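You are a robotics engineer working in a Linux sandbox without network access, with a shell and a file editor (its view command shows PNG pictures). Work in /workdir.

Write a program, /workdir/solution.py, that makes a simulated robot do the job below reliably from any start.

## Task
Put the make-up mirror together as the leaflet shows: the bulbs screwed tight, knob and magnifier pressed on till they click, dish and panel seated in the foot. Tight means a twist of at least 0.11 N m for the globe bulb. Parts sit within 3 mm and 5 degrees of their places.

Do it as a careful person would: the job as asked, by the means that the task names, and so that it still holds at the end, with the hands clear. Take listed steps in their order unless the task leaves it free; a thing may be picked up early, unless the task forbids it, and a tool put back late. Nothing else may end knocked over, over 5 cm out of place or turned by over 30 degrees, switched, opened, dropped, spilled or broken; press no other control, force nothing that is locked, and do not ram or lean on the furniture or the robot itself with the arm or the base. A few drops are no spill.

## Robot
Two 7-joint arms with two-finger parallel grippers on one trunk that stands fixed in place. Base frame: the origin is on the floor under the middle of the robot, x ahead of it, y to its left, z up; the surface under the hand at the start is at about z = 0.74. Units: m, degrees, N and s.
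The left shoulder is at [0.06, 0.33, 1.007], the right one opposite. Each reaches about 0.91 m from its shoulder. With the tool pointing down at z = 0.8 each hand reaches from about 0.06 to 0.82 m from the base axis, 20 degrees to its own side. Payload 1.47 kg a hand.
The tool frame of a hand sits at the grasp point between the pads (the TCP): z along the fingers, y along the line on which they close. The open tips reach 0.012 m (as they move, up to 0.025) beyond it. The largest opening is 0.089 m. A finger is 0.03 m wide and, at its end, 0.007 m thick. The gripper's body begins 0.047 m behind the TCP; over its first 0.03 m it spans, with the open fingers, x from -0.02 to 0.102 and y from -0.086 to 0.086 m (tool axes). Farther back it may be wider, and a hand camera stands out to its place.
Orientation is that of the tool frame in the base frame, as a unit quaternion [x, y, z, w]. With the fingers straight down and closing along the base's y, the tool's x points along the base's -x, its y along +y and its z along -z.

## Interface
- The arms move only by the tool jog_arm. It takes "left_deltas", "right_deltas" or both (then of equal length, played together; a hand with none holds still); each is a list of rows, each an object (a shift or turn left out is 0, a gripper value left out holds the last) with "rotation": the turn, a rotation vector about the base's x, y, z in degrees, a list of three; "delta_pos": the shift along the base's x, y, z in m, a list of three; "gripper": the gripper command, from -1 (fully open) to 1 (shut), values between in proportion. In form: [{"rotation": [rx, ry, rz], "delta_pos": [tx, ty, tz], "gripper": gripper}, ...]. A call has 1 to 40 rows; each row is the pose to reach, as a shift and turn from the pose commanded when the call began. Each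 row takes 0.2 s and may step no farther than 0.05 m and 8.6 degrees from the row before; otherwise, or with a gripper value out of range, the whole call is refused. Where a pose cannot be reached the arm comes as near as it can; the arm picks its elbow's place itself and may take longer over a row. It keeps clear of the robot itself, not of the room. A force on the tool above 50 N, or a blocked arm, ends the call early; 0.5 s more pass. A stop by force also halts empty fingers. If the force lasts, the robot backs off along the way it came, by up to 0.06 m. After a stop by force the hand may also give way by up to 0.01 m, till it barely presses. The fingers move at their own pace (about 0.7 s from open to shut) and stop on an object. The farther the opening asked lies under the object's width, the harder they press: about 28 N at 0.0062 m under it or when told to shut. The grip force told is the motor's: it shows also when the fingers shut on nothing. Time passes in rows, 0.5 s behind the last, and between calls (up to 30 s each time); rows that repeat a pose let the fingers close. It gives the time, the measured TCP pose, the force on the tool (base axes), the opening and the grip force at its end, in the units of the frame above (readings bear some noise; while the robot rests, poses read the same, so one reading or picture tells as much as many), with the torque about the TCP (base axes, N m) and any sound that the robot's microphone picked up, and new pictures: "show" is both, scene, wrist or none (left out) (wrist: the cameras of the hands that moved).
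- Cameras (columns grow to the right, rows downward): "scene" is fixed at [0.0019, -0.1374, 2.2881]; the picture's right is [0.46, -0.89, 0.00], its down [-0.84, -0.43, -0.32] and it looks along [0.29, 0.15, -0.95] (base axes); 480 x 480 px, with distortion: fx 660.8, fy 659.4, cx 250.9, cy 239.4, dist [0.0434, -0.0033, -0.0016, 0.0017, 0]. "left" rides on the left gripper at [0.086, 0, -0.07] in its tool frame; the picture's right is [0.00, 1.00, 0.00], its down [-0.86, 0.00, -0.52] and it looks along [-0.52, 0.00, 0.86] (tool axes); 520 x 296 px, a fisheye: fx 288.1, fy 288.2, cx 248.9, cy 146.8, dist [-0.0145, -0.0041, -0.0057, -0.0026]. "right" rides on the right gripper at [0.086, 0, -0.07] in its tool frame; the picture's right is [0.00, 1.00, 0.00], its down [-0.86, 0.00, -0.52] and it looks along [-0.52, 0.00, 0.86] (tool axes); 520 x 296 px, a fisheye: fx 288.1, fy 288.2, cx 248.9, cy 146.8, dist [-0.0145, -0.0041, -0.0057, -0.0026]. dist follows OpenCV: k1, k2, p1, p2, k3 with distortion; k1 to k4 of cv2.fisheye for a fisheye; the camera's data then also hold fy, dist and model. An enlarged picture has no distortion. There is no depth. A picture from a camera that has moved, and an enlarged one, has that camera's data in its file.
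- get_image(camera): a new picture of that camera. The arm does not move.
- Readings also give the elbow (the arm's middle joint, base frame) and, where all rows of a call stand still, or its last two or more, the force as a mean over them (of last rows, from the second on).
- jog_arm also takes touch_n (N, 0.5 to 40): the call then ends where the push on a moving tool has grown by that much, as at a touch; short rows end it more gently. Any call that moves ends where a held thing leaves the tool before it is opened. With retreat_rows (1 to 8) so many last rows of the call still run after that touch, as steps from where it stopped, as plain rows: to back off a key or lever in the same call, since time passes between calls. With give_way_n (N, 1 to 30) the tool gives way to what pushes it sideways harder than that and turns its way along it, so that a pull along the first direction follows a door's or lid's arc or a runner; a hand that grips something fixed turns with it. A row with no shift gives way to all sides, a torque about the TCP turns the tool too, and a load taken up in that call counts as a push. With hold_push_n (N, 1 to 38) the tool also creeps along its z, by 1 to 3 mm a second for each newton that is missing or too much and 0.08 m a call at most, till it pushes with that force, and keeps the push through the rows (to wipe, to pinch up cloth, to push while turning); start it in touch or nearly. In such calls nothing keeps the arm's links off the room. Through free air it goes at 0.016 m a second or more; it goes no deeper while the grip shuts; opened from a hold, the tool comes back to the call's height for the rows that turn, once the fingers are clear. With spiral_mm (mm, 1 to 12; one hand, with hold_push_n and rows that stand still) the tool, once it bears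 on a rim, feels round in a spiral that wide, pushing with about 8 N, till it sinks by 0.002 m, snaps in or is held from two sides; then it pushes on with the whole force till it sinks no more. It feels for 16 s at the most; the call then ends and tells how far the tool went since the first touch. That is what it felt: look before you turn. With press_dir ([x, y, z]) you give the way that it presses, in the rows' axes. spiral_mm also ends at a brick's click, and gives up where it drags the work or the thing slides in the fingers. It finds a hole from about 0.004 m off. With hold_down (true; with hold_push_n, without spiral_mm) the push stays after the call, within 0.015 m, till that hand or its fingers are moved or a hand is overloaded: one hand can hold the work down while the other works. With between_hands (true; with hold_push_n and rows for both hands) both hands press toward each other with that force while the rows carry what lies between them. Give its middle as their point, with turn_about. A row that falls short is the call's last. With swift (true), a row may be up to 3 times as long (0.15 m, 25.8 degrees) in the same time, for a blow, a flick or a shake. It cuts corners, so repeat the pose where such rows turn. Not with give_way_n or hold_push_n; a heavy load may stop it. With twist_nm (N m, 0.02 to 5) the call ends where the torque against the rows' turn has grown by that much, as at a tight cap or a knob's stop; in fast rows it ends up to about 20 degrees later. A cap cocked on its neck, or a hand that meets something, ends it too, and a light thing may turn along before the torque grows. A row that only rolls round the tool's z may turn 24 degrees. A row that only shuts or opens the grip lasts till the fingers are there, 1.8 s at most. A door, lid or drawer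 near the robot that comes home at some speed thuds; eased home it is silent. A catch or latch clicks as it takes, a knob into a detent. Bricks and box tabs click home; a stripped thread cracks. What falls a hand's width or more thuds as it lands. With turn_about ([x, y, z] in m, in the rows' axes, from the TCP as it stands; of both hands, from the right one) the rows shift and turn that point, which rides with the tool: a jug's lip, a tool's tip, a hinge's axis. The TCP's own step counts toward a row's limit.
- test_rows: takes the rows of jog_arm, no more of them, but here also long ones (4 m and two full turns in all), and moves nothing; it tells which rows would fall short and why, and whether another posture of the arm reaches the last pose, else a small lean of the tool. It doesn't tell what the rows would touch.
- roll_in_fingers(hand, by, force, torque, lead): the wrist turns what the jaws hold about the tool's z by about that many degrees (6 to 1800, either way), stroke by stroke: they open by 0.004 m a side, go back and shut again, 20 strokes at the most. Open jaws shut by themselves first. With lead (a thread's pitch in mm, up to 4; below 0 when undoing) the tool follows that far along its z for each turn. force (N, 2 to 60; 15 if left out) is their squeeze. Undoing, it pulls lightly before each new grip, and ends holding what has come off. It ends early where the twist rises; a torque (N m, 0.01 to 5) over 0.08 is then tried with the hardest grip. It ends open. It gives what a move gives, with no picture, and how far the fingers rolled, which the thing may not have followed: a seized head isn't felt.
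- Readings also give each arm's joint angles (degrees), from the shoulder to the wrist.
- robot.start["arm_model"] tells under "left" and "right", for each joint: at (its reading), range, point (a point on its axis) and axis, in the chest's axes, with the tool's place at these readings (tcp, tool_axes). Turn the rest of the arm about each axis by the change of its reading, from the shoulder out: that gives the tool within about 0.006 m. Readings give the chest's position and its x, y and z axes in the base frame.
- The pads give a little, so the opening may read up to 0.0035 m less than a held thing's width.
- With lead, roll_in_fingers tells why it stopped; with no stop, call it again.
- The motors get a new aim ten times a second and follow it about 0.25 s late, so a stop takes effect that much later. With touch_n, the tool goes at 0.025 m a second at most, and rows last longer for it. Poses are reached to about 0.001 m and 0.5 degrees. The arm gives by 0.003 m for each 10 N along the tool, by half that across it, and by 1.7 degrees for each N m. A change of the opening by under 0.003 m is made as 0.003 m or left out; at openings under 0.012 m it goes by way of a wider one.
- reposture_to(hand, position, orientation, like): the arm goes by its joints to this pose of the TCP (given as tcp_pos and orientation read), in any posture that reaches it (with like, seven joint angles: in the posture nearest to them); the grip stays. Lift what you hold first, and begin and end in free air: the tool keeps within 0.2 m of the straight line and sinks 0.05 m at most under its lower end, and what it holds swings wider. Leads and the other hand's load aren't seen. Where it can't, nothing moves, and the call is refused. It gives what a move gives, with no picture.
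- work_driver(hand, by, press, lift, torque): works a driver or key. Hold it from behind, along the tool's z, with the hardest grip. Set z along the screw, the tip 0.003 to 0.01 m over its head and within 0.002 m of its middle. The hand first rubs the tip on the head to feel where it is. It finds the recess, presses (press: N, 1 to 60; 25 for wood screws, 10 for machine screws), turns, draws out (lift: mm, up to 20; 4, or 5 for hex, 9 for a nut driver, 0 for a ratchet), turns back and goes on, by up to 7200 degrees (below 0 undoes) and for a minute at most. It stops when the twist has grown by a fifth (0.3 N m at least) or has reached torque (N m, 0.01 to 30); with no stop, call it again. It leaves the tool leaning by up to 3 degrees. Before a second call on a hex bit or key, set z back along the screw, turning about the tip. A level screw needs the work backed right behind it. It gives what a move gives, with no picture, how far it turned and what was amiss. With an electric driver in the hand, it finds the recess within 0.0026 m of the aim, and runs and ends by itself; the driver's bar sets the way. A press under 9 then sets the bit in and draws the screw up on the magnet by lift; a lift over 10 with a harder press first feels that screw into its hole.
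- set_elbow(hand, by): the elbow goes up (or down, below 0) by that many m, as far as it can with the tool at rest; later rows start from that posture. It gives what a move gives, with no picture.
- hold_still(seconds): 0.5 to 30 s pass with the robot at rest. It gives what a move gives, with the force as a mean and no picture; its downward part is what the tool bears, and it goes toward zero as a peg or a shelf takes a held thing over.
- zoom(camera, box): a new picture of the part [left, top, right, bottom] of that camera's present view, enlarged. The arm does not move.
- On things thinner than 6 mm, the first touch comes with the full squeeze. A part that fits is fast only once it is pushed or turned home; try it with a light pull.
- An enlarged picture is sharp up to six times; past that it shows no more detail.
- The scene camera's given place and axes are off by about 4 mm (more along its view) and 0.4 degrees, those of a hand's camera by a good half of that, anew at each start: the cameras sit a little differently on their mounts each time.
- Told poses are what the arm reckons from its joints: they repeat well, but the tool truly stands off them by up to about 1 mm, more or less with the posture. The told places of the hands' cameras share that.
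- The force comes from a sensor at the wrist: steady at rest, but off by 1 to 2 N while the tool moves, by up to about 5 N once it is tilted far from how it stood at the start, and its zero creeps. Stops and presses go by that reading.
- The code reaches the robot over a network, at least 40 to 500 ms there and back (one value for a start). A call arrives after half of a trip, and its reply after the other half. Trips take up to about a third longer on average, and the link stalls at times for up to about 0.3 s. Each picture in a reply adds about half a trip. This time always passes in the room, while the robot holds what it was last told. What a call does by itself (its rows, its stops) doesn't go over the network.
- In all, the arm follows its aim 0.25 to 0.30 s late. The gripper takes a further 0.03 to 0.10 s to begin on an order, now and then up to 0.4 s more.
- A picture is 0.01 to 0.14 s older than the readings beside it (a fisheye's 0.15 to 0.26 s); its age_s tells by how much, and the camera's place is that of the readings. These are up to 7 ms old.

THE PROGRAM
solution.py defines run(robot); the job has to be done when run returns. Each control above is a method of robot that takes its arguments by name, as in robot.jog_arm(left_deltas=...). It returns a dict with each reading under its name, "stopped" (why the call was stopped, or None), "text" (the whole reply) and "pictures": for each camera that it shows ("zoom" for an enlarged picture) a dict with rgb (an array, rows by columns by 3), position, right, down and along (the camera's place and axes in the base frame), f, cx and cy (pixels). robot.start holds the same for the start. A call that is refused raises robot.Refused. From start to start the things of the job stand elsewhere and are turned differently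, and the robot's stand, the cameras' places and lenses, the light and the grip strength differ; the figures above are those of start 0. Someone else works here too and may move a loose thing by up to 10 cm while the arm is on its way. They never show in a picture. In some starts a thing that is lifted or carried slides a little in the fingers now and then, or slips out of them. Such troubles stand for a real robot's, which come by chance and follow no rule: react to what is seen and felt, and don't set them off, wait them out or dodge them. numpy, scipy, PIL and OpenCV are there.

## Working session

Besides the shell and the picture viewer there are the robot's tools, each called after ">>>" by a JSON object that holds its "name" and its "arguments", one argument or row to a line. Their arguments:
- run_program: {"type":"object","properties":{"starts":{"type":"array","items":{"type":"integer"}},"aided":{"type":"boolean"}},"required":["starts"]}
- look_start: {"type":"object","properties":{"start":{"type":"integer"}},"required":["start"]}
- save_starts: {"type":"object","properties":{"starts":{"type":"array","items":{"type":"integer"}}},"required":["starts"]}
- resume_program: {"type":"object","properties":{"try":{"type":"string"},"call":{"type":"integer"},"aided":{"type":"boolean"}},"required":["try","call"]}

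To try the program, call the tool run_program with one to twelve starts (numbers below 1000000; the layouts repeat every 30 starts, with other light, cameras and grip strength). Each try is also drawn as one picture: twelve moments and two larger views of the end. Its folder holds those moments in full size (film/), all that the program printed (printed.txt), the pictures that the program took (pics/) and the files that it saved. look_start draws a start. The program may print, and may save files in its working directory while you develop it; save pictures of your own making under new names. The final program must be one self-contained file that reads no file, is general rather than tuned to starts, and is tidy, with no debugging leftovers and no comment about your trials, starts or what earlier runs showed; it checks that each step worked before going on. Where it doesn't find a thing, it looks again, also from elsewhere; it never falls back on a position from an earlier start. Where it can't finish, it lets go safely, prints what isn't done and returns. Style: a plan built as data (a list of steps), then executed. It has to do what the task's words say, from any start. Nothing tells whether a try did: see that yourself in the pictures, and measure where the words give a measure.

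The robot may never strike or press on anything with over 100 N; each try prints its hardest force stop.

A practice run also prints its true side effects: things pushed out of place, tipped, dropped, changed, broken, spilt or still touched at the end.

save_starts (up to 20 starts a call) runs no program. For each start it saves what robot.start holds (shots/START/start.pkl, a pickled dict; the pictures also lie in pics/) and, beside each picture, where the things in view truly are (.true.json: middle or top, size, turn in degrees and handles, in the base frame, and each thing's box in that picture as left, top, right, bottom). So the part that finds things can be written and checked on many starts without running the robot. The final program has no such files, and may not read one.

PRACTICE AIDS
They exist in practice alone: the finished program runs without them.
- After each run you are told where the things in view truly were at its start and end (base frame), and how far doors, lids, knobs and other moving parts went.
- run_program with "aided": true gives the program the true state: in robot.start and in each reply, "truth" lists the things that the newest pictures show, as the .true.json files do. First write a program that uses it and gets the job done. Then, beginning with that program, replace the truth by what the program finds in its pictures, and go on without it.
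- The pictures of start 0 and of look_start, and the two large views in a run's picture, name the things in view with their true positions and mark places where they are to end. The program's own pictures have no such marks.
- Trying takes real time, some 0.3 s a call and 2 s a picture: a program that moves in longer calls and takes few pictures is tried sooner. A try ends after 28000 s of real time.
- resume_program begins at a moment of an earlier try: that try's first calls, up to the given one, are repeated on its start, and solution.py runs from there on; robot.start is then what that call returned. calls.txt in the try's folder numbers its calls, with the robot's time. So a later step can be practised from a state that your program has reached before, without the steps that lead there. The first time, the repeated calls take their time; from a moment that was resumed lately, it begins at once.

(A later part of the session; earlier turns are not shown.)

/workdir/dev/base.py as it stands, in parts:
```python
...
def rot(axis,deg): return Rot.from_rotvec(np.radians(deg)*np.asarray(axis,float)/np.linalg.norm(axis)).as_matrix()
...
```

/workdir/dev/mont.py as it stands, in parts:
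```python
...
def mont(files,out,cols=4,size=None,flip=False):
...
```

View /workdir/dev/m2.png

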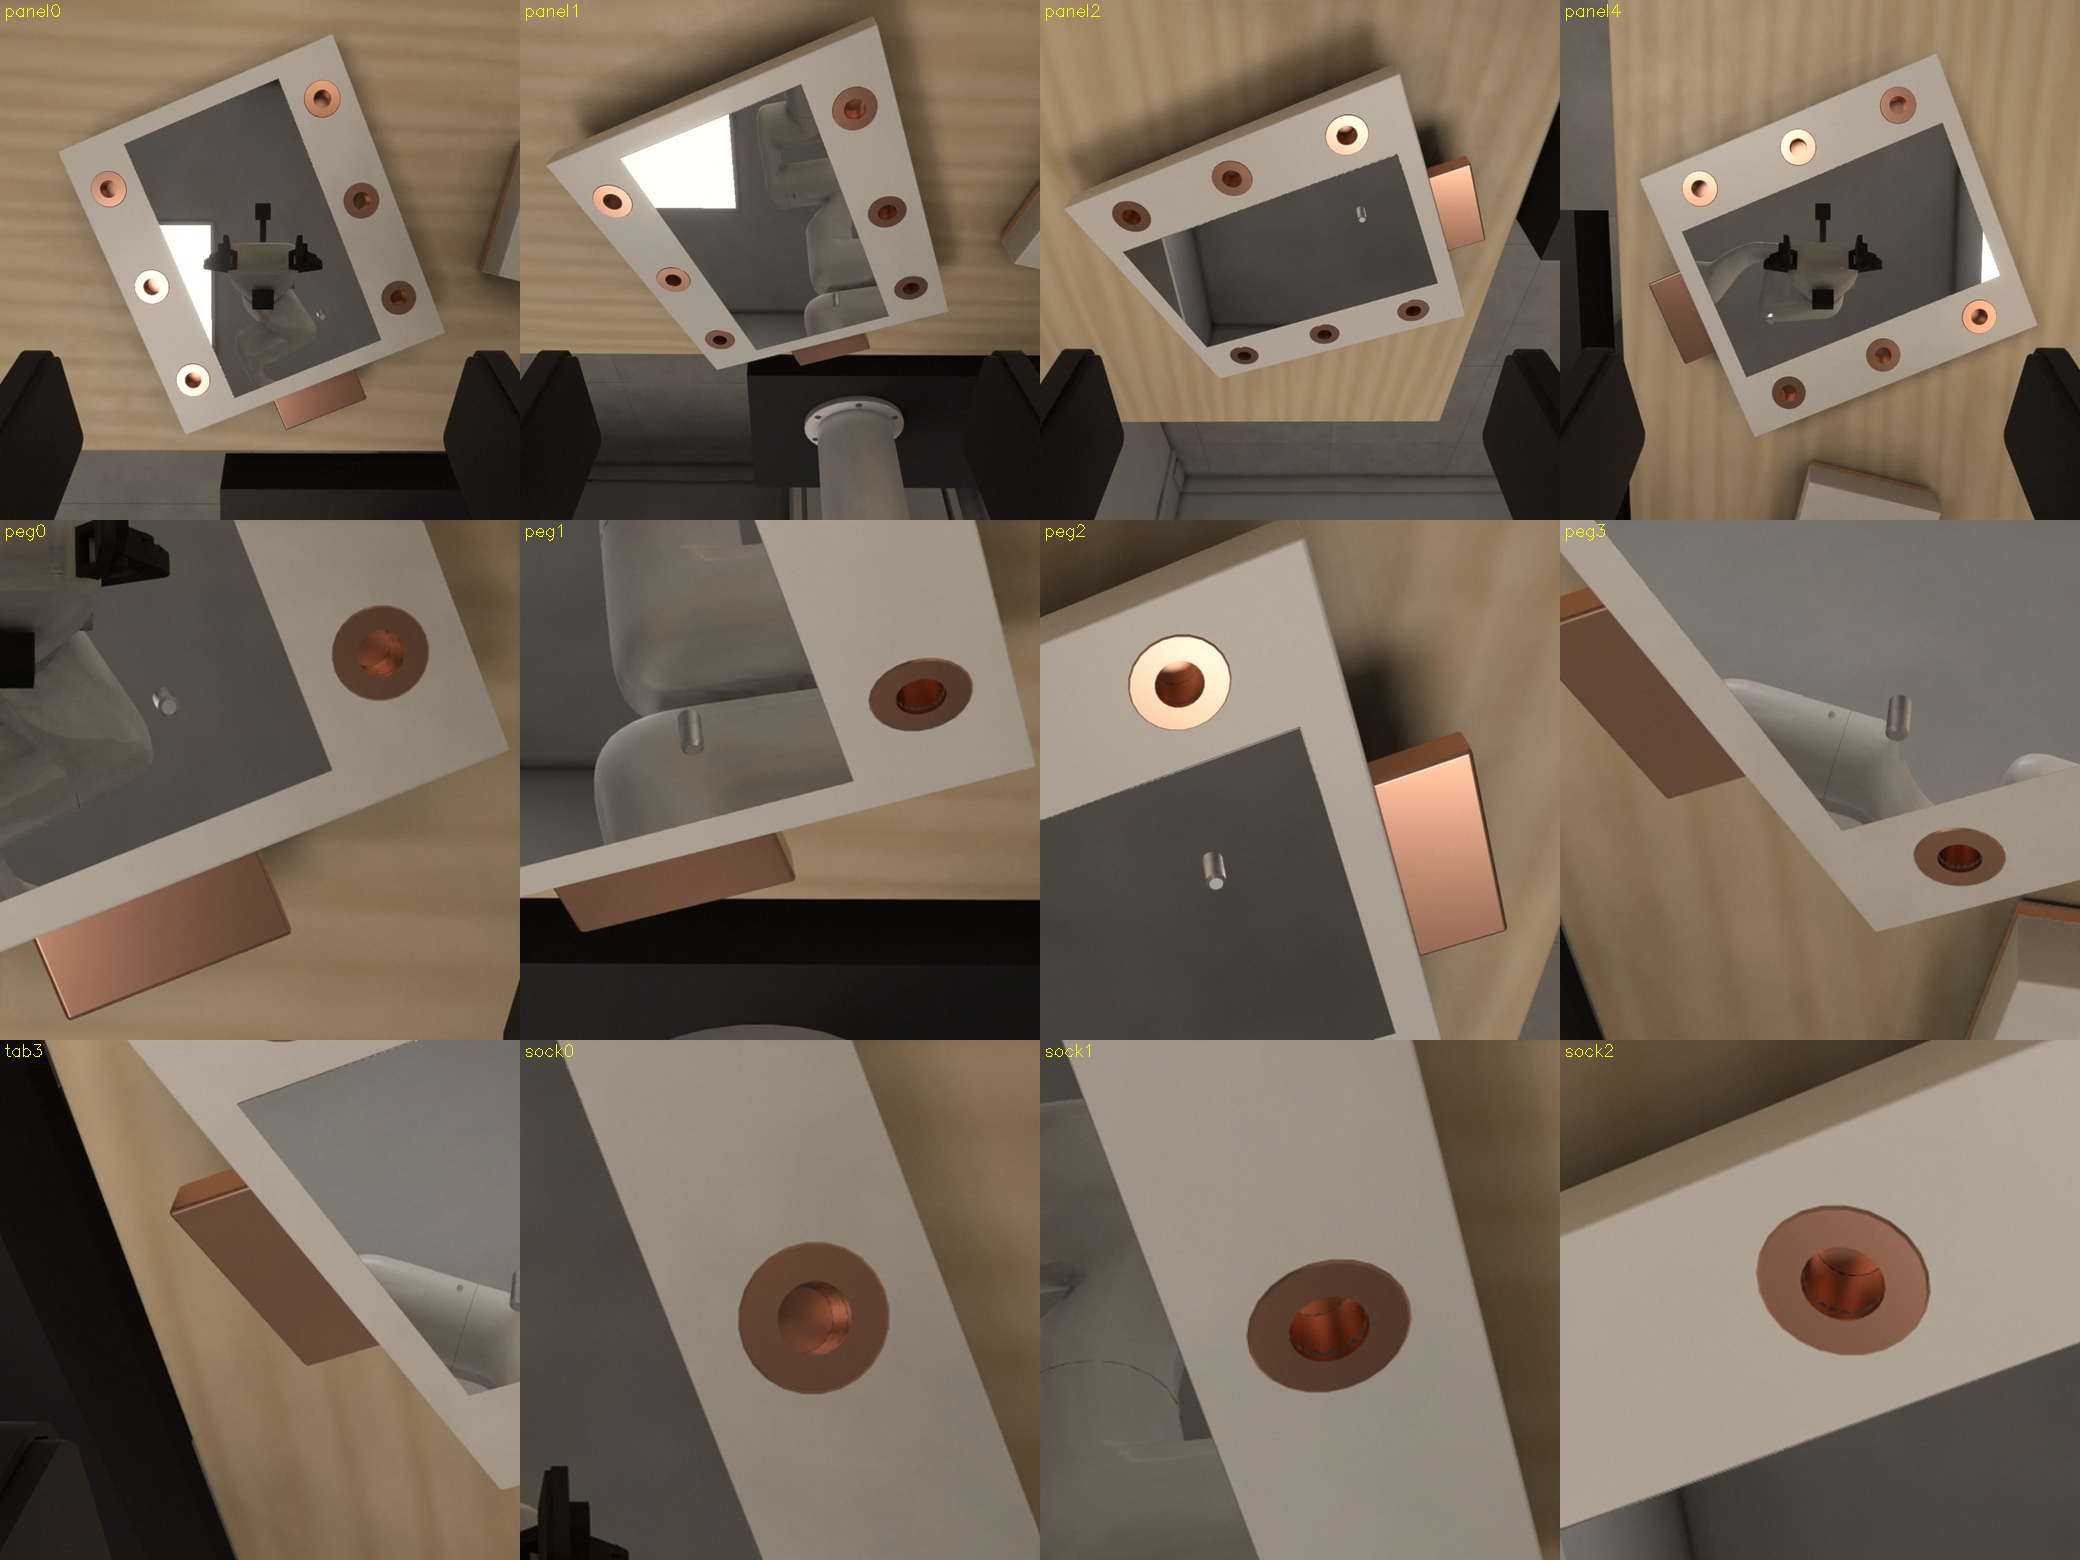

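View /workdir/dev/m.png

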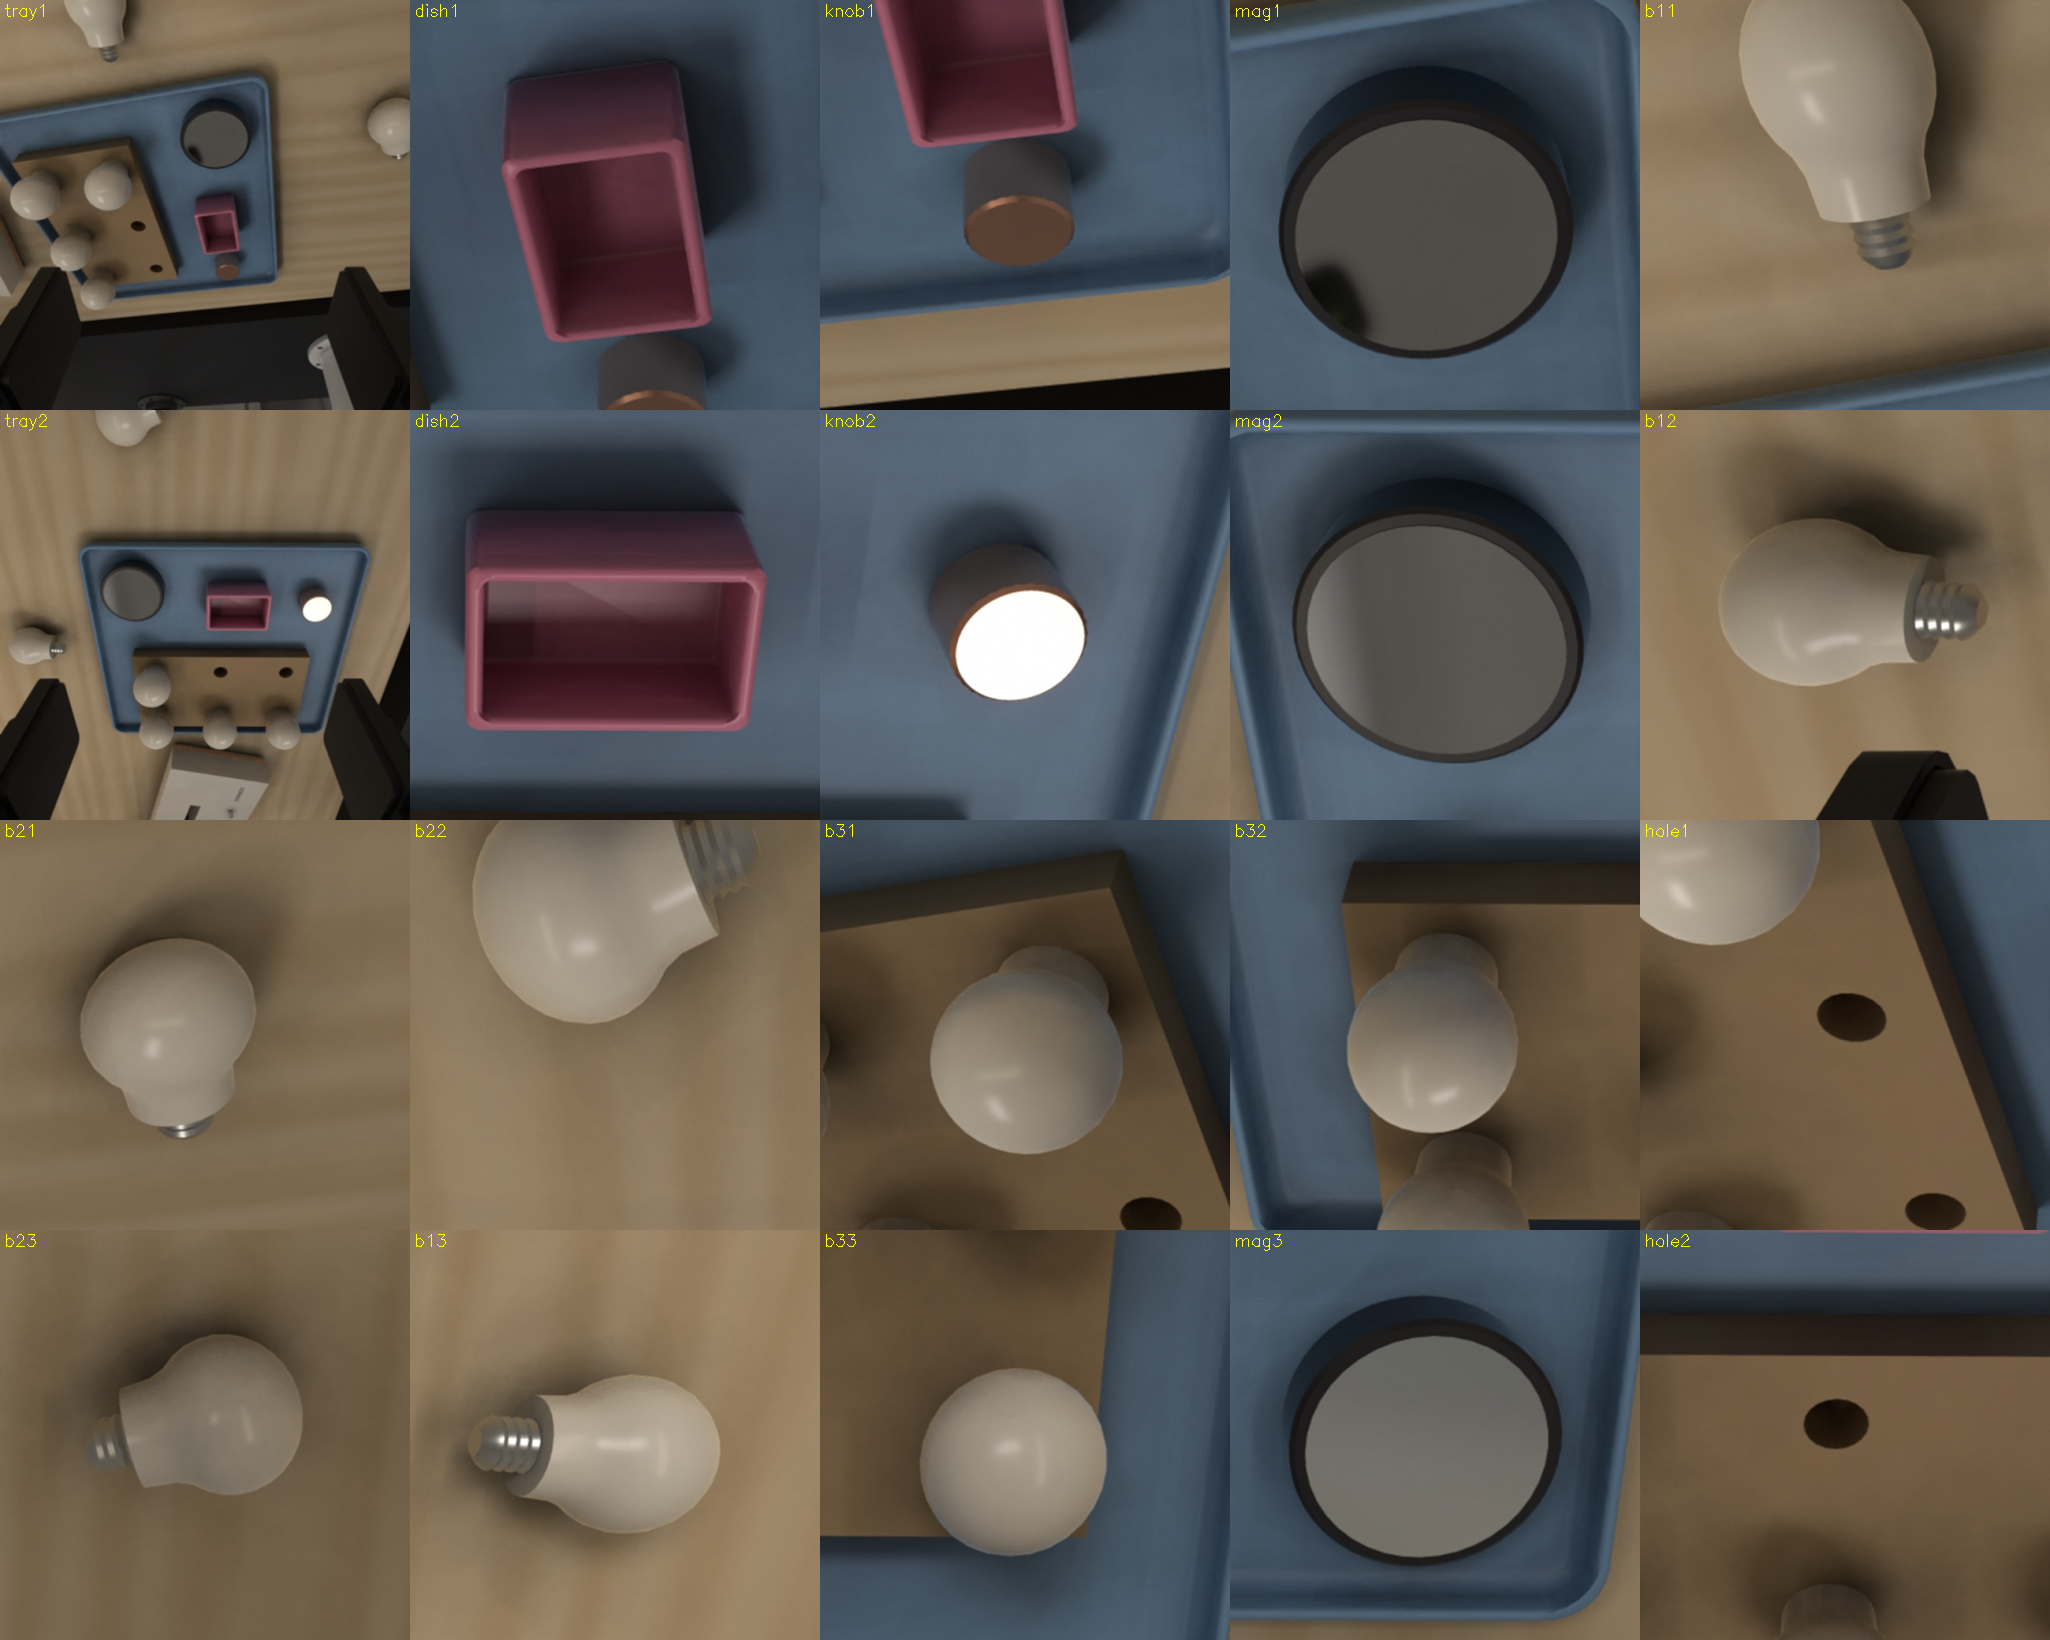

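```bash
cd /workdir; cat > dev/meas.py <<'E'
exec(open('/workdir/dev/base.py').read())
from scipy.optimize import least_squares
from scipy.ndimage import map_coordinates
np.set_printoptions(precision=4,suppress=True,linewidth=170)
def load(f): return pickle.load(open(f+'.pkl','rb'))
def proj(pic,P,c):
    A=np.c_[pic['right'],pic['down'],pic['along']]; A=Rot.from_matrix(A).as_matrix()
    L=((P-pic['position'])@A-c[:3])@Rot.from_rotvec(c[3:6]).as_matrix()
    return np.c_[pic['cx']+pic['f']*L[:,0]/L[:,2],pic['cy']+pic['f']*L[:,1]/L[:,2]]
def seg(a,b,n=12,m=0.1):
    a=np.array(a,float);b=np.array(b,float);t=np.linspace(m,1-m,n)[:,None]
    return a+t*(b-a),np.tile((b-a)/np.linalg.norm(b-a),(n,1))
def rect(cx,cy,w,h,z,n=12):
    c=[(cx-w/2,cy-h/2,z),(cx+w/2,cy-h/2,z),(cx+w/2,cy+h/2,z),(cx-w/2,cy+h/2,z)]
    return [seg(c[i],c[(i+1)%4],n) for i in range(4)]
def circ(cx,cy,z,r,n=24):
    a=np.arange(n)*2*np.pi/n
    return [(np.c_[cx+r*np.cos(a),cy+r*np.sin(a),z+0*a],np.c_[-np.sin(a),np.cos(a),0*a])]
def cat(L): return np.vstack([l[0] for l in L]),np.vstack([l[1] for l in L])
def search(img,u,n,rng):
    s=np.arange(-rng,rng+.01,.5); t=np.c_[n[:,1],-n[:,0]]
    prof=0
    for o in(-1.5,0,1.5):
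        X=u[:,None]+s[None,:,None]*n[:,None]+o*t[:,None]
        prof=prof+np.stack([map_coordinates(img[...,c],[X[...,1],X[...,0]],order=1,mode='nearest') for c in range(3)],-1)
    g=np.linalg.norm(np.gradient(prof,axis=1),axis=2)
    k=np.clip((g*(1-.4*(s/rng)**2)).argmax(1),1,len(s)-2); i=np.arange(len(u))
    a,b,c=g[i,k-1],g[i,k],g[i,k+1]
    d=s[k]+.5*np.clip(.5*(a-c)/np.minimum(a-2*b+c,-1e-6),-1,1)
    ok=(b>5)&(u>3).all(1)&(u[:,0]<img.shape[1]-4)&(u[:,1]<img.shape[0]-4)
    return u+d[:,None]*n,ok
def fit(pics,model,par,fixed=(),prior={},rngs=(.006,.003,.0015,.001,.0007),draw=None):
    names=[k for k in par if k not in fixed]; par=dict(par); par0=dict(par)
    cam=lambda p:np.array([p['c%d'%i] for i in range(6)])
    for rg in rngs:
        obs=[]
        for pic in pics:
            P,T=model(par,pic); u=proj(pic,P,cam(par)); t=proj(pic,P+1e-4*T,cam(par))-u; t/=np.linalg.norm(t,axis=1)[:,None]
            n=np.c_[-t[:,1],t[:,0]]; sc=np.linalg.norm(P.mean(0)-pic['position'])/pic['f']
            v,ok=search(cv2.GaussianBlur(pic['rgb'].astype(np.float32),(0,0),.8),u,n,max(1.5,rg/sc)); obs.append((v,n,ok,sc))
        def res(x):
            p=dict(par); p.update(zip(names,x))
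            return np.concatenate([(((proj(pic,model(p,pic)[0],cam(p))-v)*n).sum(1)*sc*1000)[ok] for pic,(v,n,ok,sc) in zip(pics,obs)]+[[(p[k]-par0[k])/s for k,s in prior.items()]])
        r=least_squares(res,[par[k] for k in names],loss='cauchy',f_scale=max(.2,rg*200),x_scale=1e-3); par.update(zip(names,r.x))
    print('median',np.median(abs(r.fun)),{k:round(float(par[k]),5) for k in par})
    if draw:
        from mont import mont
        ims=[]
        for pic in pics:
            im=pic['rgb'][:,:,::-1].copy()
            for u in proj(pic,model(par,pic)[0],cam(par)):
                if abs(u).max()<2000: cv2.circle(im,(int(u[0]*16),int(u[1]*16)),16,(0,255,0),-1,cv2.LINE_AA,4)
            ims.append(im)
        mont(ims,draw,4)
    return par
C0={'c%d'%i:0. for i in range(6)}
def place(L,x,y,z,yaw):
    P,T=cat(L); Rm=rot([0,0,1],np.degrees(yaw)); return P@Rm.T+[x,y,z],T@Rm.T
E
cat > dev/m1.py <<'E'
exec(open('/workdir/dev/meas.py').read())
pics=[load(f'/workdir/runs/004_start0/{n}{i}') for n in('foot','slot') for i in range(6)]
def foot(p,pic):
    return place(rect(0,0,p['w'],p['h'],0)+rect(p['sx'],p['sy'],p['sw'],p['sh'],0)+rect(p['rx'],p['ry'],p['rw'],p['rh'],0),p['x'],p['y'],p['z'],p['yaw'])
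par=dict(C0,x=.395,y=.127,z=.774,yaw=np.radians(-104),w=.2,h=.114,sx=0,sy=.006,sw=.064,sh=.012,rx=-.038,ry=-.032,rw=.054,rh=.036)
par=fit(pics,foot,par,fixed=['w','h'],rngs=(.005,.004,.003,.0015,.001,.0007),draw='/workdir/dev/m.png')
pics=[load(f'/workdir/runs/004_start0/shaft{i}') for i in range(6)]
def shaft(p,pic): return place(circ(p['kx'],p['ky'],p['kz'],p['kr']),p['x'],p['y'],p['z'],p['yaw'])
fit(pics,shaft,dict(par,kx=.035,ky=-.032,kz=.009,kr=.002),fixed=list(par),rngs=(.002,.001,.0005,.0005,.0003),draw='/workdir/dev/m2.png')
E
cd dev; python3 m1.py
```

```text
median 0.20864597496956971 {'c0': -0.00318, 'c1': -0.00444, 'c2': 0.00854, 'c3': -0.01331, 'c4': 0.01293, 'c5': -0.0124, 'x': 0.39538, 'y': 0.12649, 'z': 0.77378, 'yaw': -1.80103, 'w': 0.2, 'h': 0.114, 'sx': 7e-05, 'sy': 0.00755, 'sw': 0.07163, 'sh': 0.0, 'rx': -0.03591, 'ry': -0.03006, 'rw': 0.05398, 'rh': 0.03586}
median 0.16627696419178162 {'c0': -0.00318, 'c1': -0.00444, 'c2': 0.00854, 'c3': -0.01331, 'c4': 0.01293, 'c5': -0.0124, 'x': 0.39538, 'y': 0.12649, 'z': 0.77378, 'yaw': -1.80103, 'w': 0.2, 'h': 0.114, 'sx': 7e-05, 'sy': 0.00755, 'sw': 0.07163, 'sh': 0.0, 'rx': -0.03591, 'ry': -0.03006, 'rw': 0.05398, 'rh': 0.03586, 'kx': 0.03605, 'ky': -0.03043, 'kz': 0.00796, 'kr': 0.00247}
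```

View /workdir/dev/m.png

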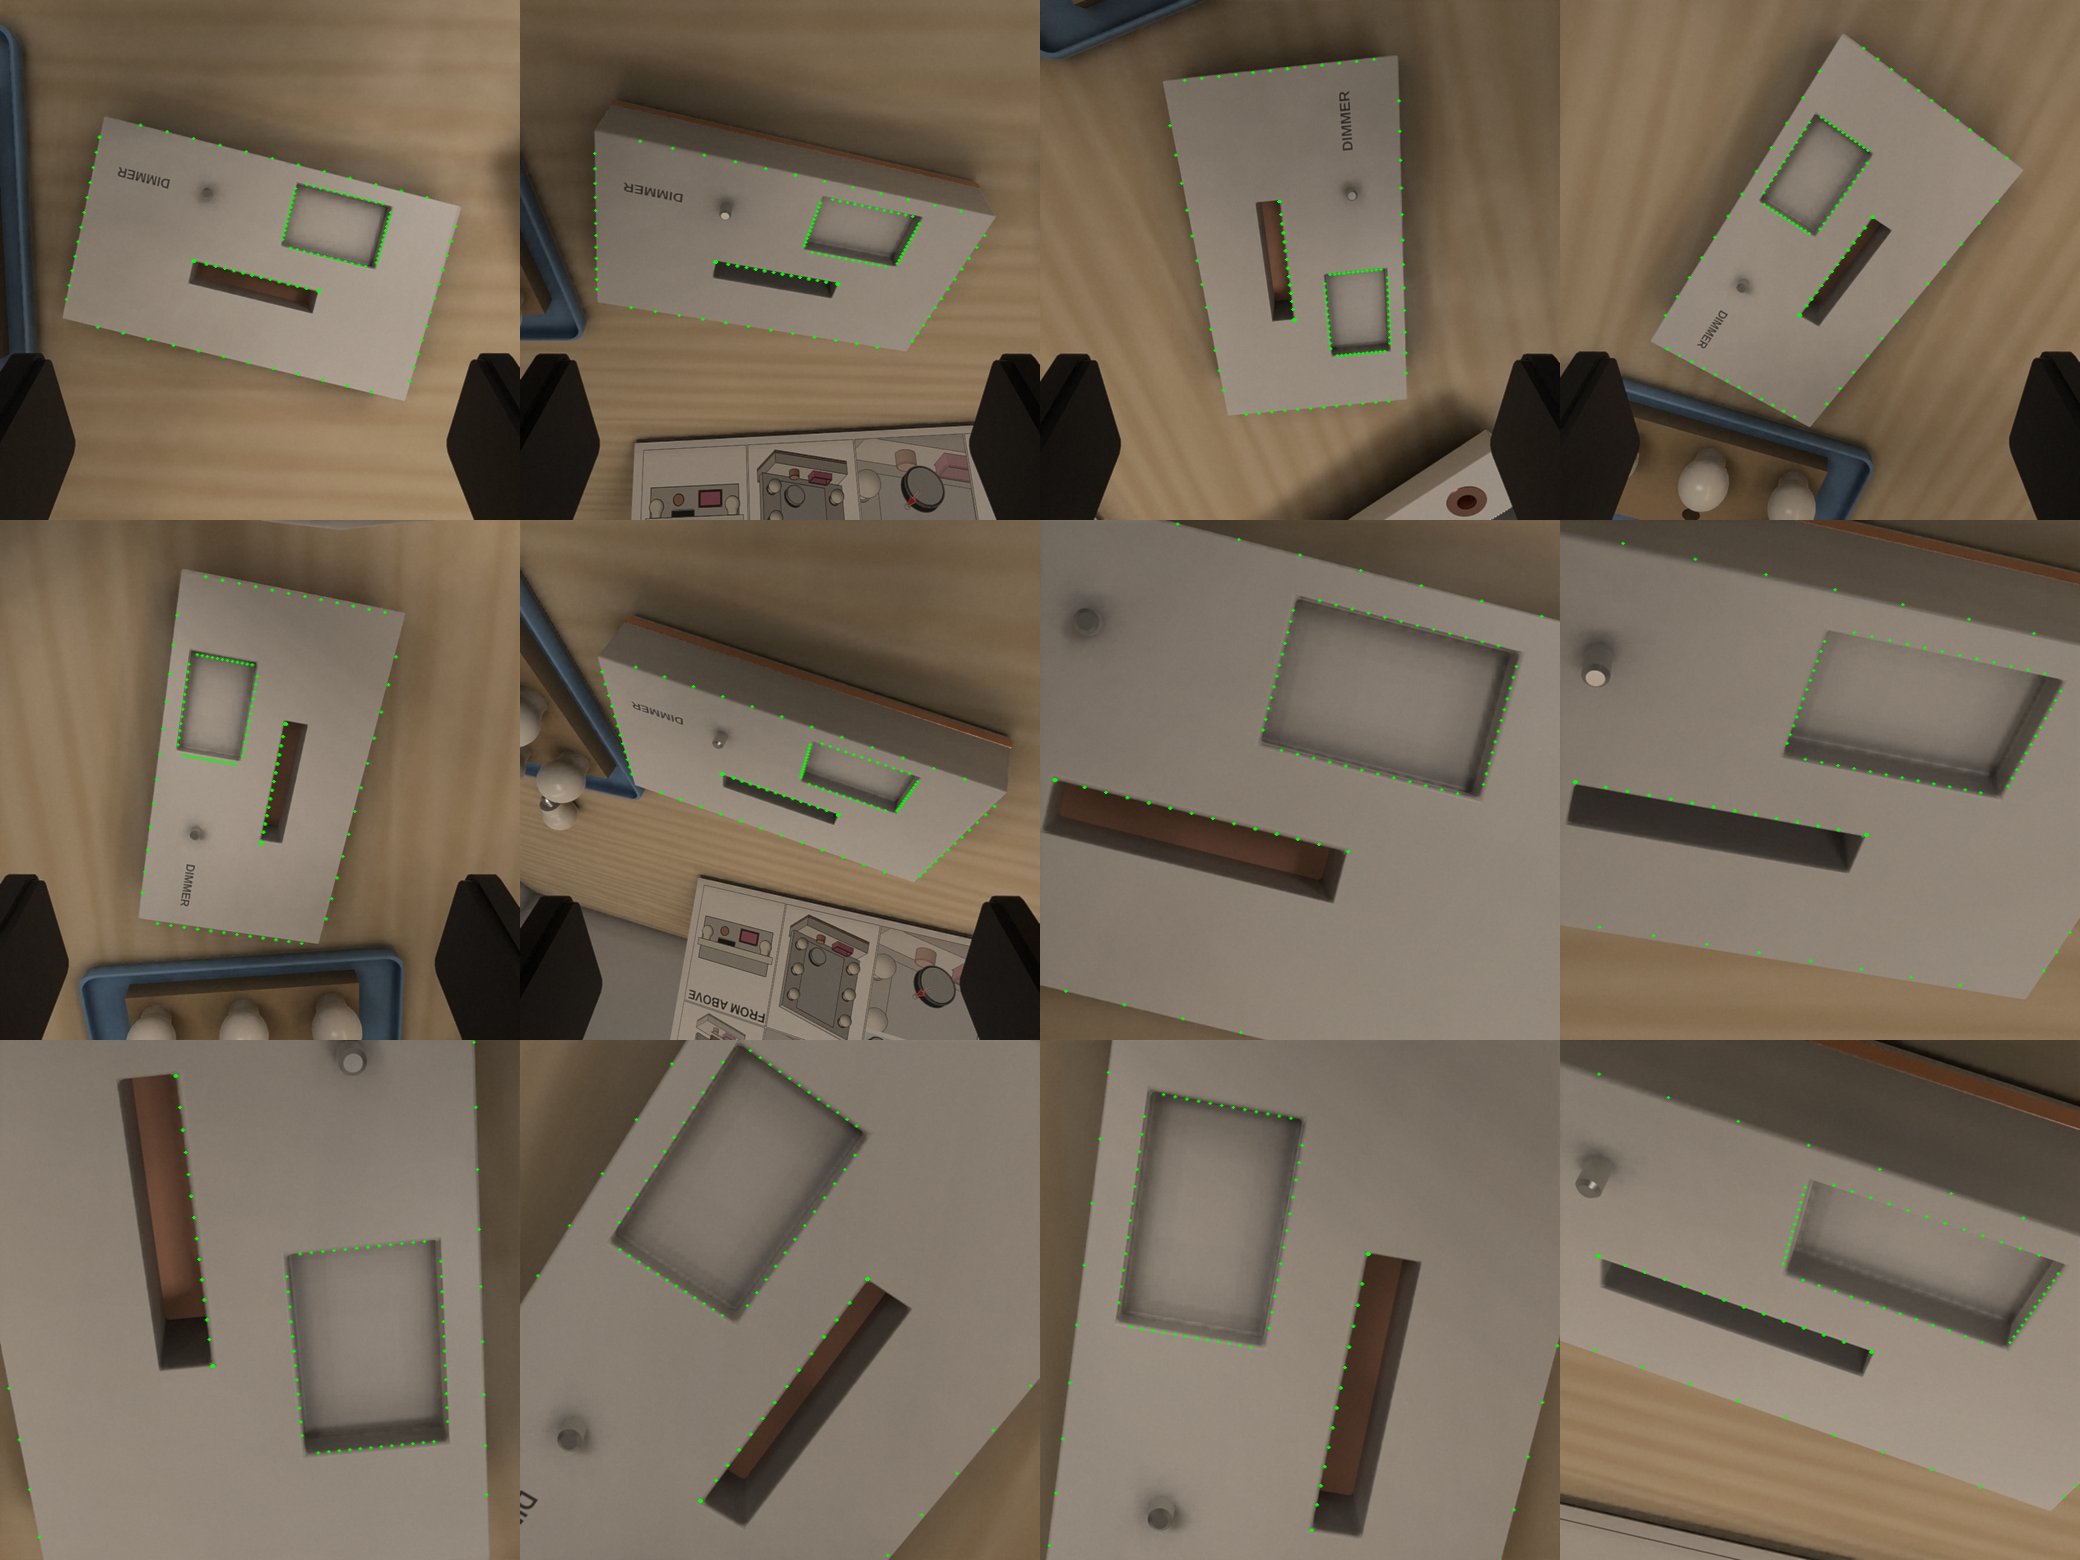

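```bash
cd /workdir/dev; sed -i "s/sy=.006,sw=.064,sh=.012/sy=.014,sw=.070,sh=.012/; s/w=.2,h=.114/w=.198,h=.112/; s/fixed=\['w','h'\],//" m1.py; python3 m1.py
cat > m2.py <<'E'
exec(open('/workdir/dev/meas.py').read())
pics=[load(f'/workdir/runs/005_start0/{n}{i}') for n in('panel','peg') for i in range(5)]
def panel(p,pic):
    L=rect(0,0,p['w'],p['h'],0,20)+rect(0,p['gy'],p['gw'],p['gh'],0,20)
    for sx in(-1,1):
        for k in range(3): L+=circ(sx*p['sx'],p['sy']+k*p['sp'],p['sz'],p['sr'],12)
    return place(L,p['x'],p['y'],p['z'],p['yaw'])
par=dict(C0,x=.390,y=.4293,z=.786,yaw=np.radians(-68),w=.22,h=.238,gy=0,gw=.124,gh=.21,sx=.086,sy=-.082,sp=.082,sz=.0005,sr=.013)
par=fit(pics,panel,par,rngs=(.007,.005,.004,.003,.0015,.001,.0007),draw='/workdir/dev/m.png')
E
python3 m2.py
```

```text
median 0.16995466399677717 {'c0': -0.00129, 'c1': -0.0029, 'c2': -0.01974, 'c3': -0.00668, 'c4': 0.00493, 'c5': -0.00752, 'x': 0.39565, 'y': 0.12604, 'z': 0.77242, 'yaw': -1.80742, 'w': 0.22249, 'h': 0.12701, 'sx': -0.0001, 'sy': 0.01552, 'sw': 0.07942, 'sh': 0.01444, 'rx': -0.04019, 'ry': -0.03345, 'rw': 0.05997, 'rh': 0.03991}
median 0.11584854827671268 {'c0': -0.00129, 'c1': -0.0029, 'c2': -0.01974, 'c3': -0.00668, 'c4': 0.00493, 'c5': -0.00752, 'x': 0.39565, 'y': 0.12604, 'z': 0.77242, 'yaw': -1.80742, 'w': 0.22249, 'h': 0.12701, 'sx': -0.0001, 'sy': 0.01552, 'sw': 0.07942, 'sh': 0.01444, 'rx': -0.04019, 'ry': -0.03345, 'rw': 0.05997, 'rh': 0.03991, 'kx': 0.03449, 'ky': -0.03267, 'kz': 0.00888, 'kr': 0.00259}
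median 0.20488794898880394 {'c0': 0.00188, 'c1': 0.00035, 'c2': -0.22437, 'c3': 0.00202, 'c4': -0.00298, 'c5': 0.00361, 'x': 0.39964, 'y': 0.43178, 'z': 0.78759, 'yaw': -1.18267, 'w': 0.36455, 'h': 0.39707, 'gy': -9e-05, 'gw': 0.20562, 'gh': 0.35203, 'sx': 0.14281, 'sy': -0.13289, 'sp': 0.13313, 'sz': 0.00023, 'sr': 0.02203}
```

View /workdir/dev/m.png

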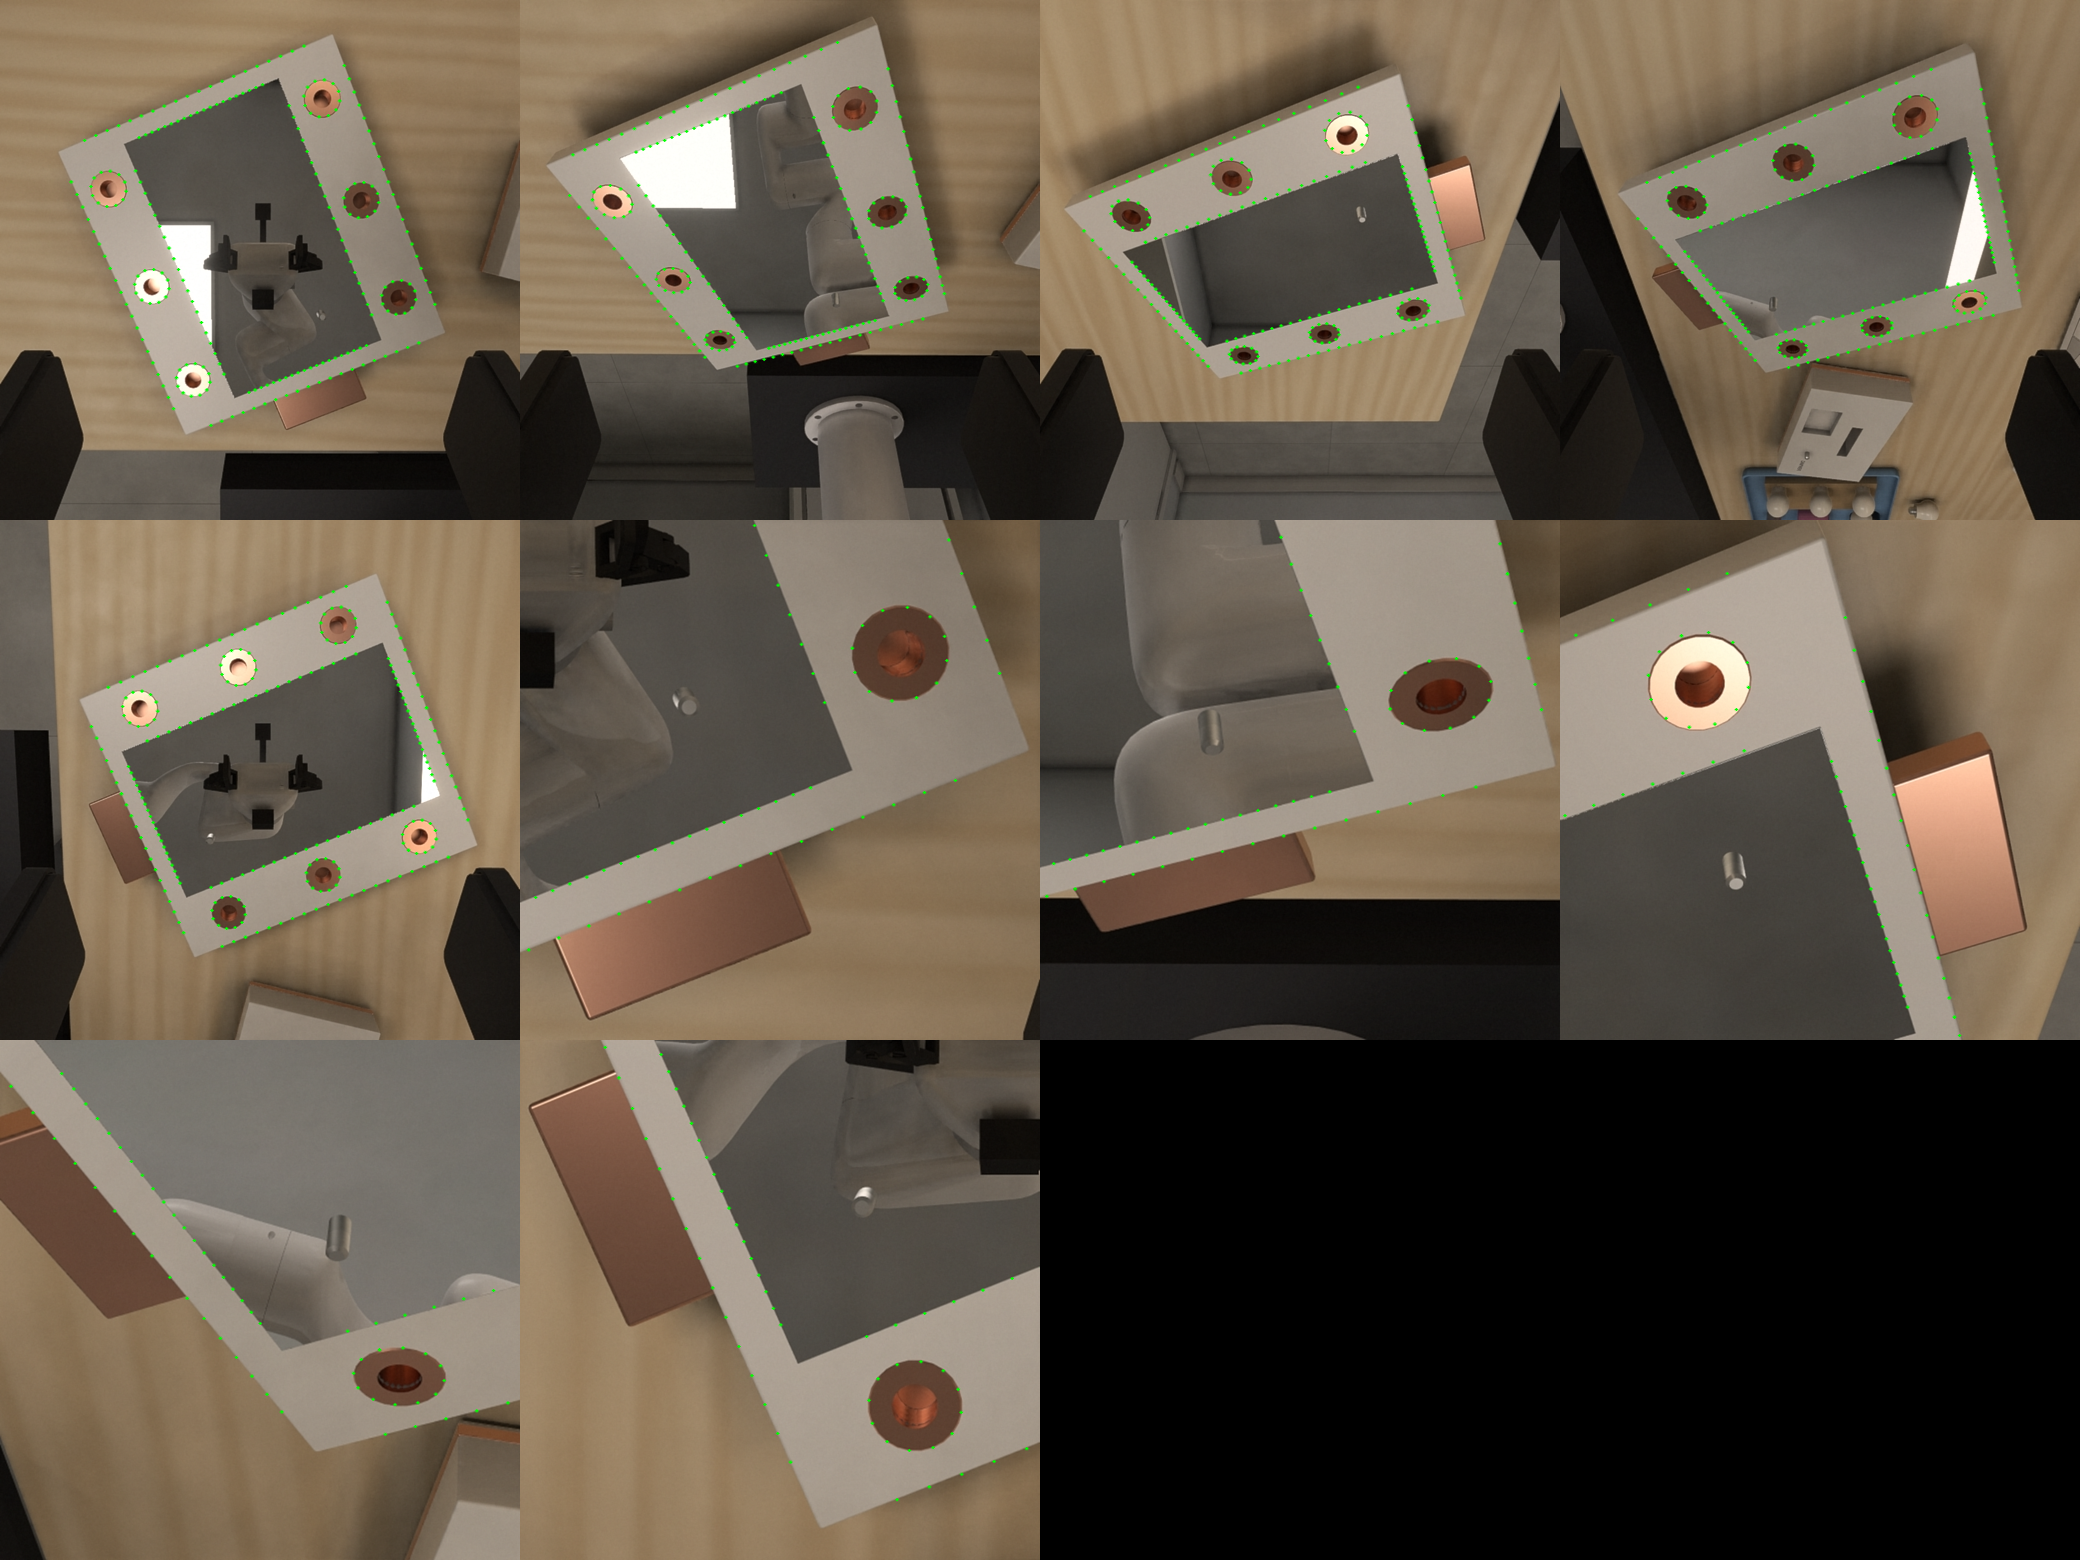

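```bash
cd /workdir/dev; cat > m1.py <<'E'
exec(open('/workdir/dev/meas.py').read())
pics=[load(f'/workdir/runs/004_start0/{n}{i}') for n in('foot','slot') for i in range(6)]
def foot(p,pic):
    return place(rect(0,0,p['w'],p['h'],0)+rect(p['sx'],p['sy'],p['sw'],p['sh'],0)+rect(p['rx'],p['ry'],p['rw'],p['rh'],0),p['x'],p['y'],p['z'],p['yaw'])
par=dict(C0,x=.395,y=.127,z=.774,yaw=np.radians(-104),w=.2,h=.114,sx=0,sy=.014,sw=.072,sh=.013,rx=-.036,ry=-.03,rw=.054,rh=.036)
par=fit(pics,foot,par,fixed=['w'],rngs=(.004,.003,.0015,.001,.0007))
for pic in pics:
    print(pic['age_s'],end=' ')
    import io,contextlib
    with contextlib.redirect_stdout(io.StringIO()): q=fit([pic],foot,par,fixed=[k for k in par if k not in('x','y','yaw')],rngs=(.003,.0015,.001))
    print(np.round([q['x'],q['y'],np.degrees(q['yaw'])],4))
pics=[load(f'/workdir/runs/005_start0/{n}{i}') for n in('panel','peg') for i in range(5)]
def panel(p,pic):
    L=rect(0,0,p['w'],p['h'],0,20)+rect(0,p['gy'],p['gw'],p['gh'],0,20)
    for sx in(-1,1):
        for k in range(3): L+=circ(sx*p['sx'],p['sy']+k*p['sp'],p['sz'],p['sr'],12)
    return place(L,p['x'],p['y'],p['z'],p['yaw'])
par=dict(C0,x=.390,y=.4293,z=.786,yaw=np.radians(-68),w=.22,h=.24,gy=0,gw=.124,gh=.212,sx=.086,sy=-.08,sp=.08,sz=.0005,sr=.013)
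par=fit(pics,panel,par,fixed=['w'],rngs=(.005,.004,.003,.0015,.001,.0007),draw='/workdir/dev/m.png')
for pic in pics:
    print(pic['age_s'],end=' ')
    with contextlib.redirect_stdout(io.StringIO()): q=fit([pic],panel,par,fixed=[k for k in par if k not in('x','y','yaw')],rngs=(.003,.0015,.001))
    print(np.round([q['x'],q['y'],np.degrees(q['yaw'])],4),pic['position'],pic['along'])
E
python3 m1.py
```

```text
median 0.21046011409488086 {'c0': -0.00276, 'c1': -0.00441, 'c2': 0.00847, 'c3': -0.01333, 'c4': 0.01136, 'c5': -0.01274, 'x': 0.39542, 'y': 0.12643, 'z': 0.77379, 'yaw': -1.80104, 'w': 0.2, 'h': 0.11415, 'sx': 0.00016, 'sy': 0.01399, 'sw': 0.07172, 'sh': 0.01294, 'rx': -0.03596, 'ry': -0.0301, 'rw': 0.05399, 'rh': 0.03586}
0.237 [   0.3955    0.1263 -103.3125]
0.223 [   0.3946    0.1267 -102.9432]
0.215 [   0.3952    0.1259 -103.327 ]
0.221 [   0.3955    0.1265 -103.0848]
0.231 [   0.3949    0.1283 -103.2503]
0.21 [   0.3958    0.1266 -102.8559]
0.229 [   0.3954    0.1263 -103.2832]
0.214 [   0.3963    0.1262 -102.8398]
0.217 [   0.3953    0.1263 -103.1298]
0.236 [   0.3958    0.1263 -102.9991]
0.232 [   0.3953    0.1269 -103.2661]
0.235 [   0.3961    0.127  -102.5586]
median 0.2174756340634873 {'c0': 0.00132, 'c1': -7e-05, 'c2': 0.008, 'c3': 0.00241, 'c4': -0.0037, 'c5': 0.00545, 'x': 0.39053, 'y': 0.42867, 'z': 0.78661, 'yaw': -1.18453, 'w': 0.22, 'h': 0.2396, 'gy': -0.00013, 'gw': 0.124, 'gh': 0.21251, 'sx': 0.08616, 'sy': -0.08013, 'sp': 0.0803, 'sz': 0.00034, 'sr': 0.01326}
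0.227 [  0.3905   0.4284 -67.977 ] [0.4146 0.4238 1.1448] [-0.1083 -0.0012 -0.9942]
0.214 [  0.391    0.4288 -67.8566] [0.6138 0.4242 1.0584] [-0.6581 -0.0004 -0.7529]
0.214 [  0.3903   0.4302 -68.1342] [0.3763 0.1877 1.0579] [ 0.002   0.6574 -0.7535]
0.23 [  0.3905   0.4287 -67.9079] [0.376  0.6612 1.0587] [ 0.003  -0.6581 -0.7529]
0.218 [  0.3905   0.4287 -67.8057] [0.376  0.4616 1.1446] [ 0.0017 -0.1067 -0.9943]
0.223 [  0.391    0.4282 -67.9638] [0.4146 0.4237 1.1448] [-0.1084 -0.001  -0.9942]
0.21 [  0.3907   0.4286 -67.8842] [0.6138 0.4242 1.0585] [-0.6574 -0.0006 -0.7536]
0.22 [  0.3906   0.4296 -68.013 ] [0.3764 0.1878 1.058 ] [ 0.002   0.6572 -0.7537]
0.236 [  0.3908   0.4282 -67.8298] [0.3762 0.661  1.0588] [ 0.0022 -0.6578 -0.7532]
0.214 [  0.3902   0.429  -67.8314] [0.3761 0.4619 1.1445] [ 0.0009 -0.1075 -0.9942]
```

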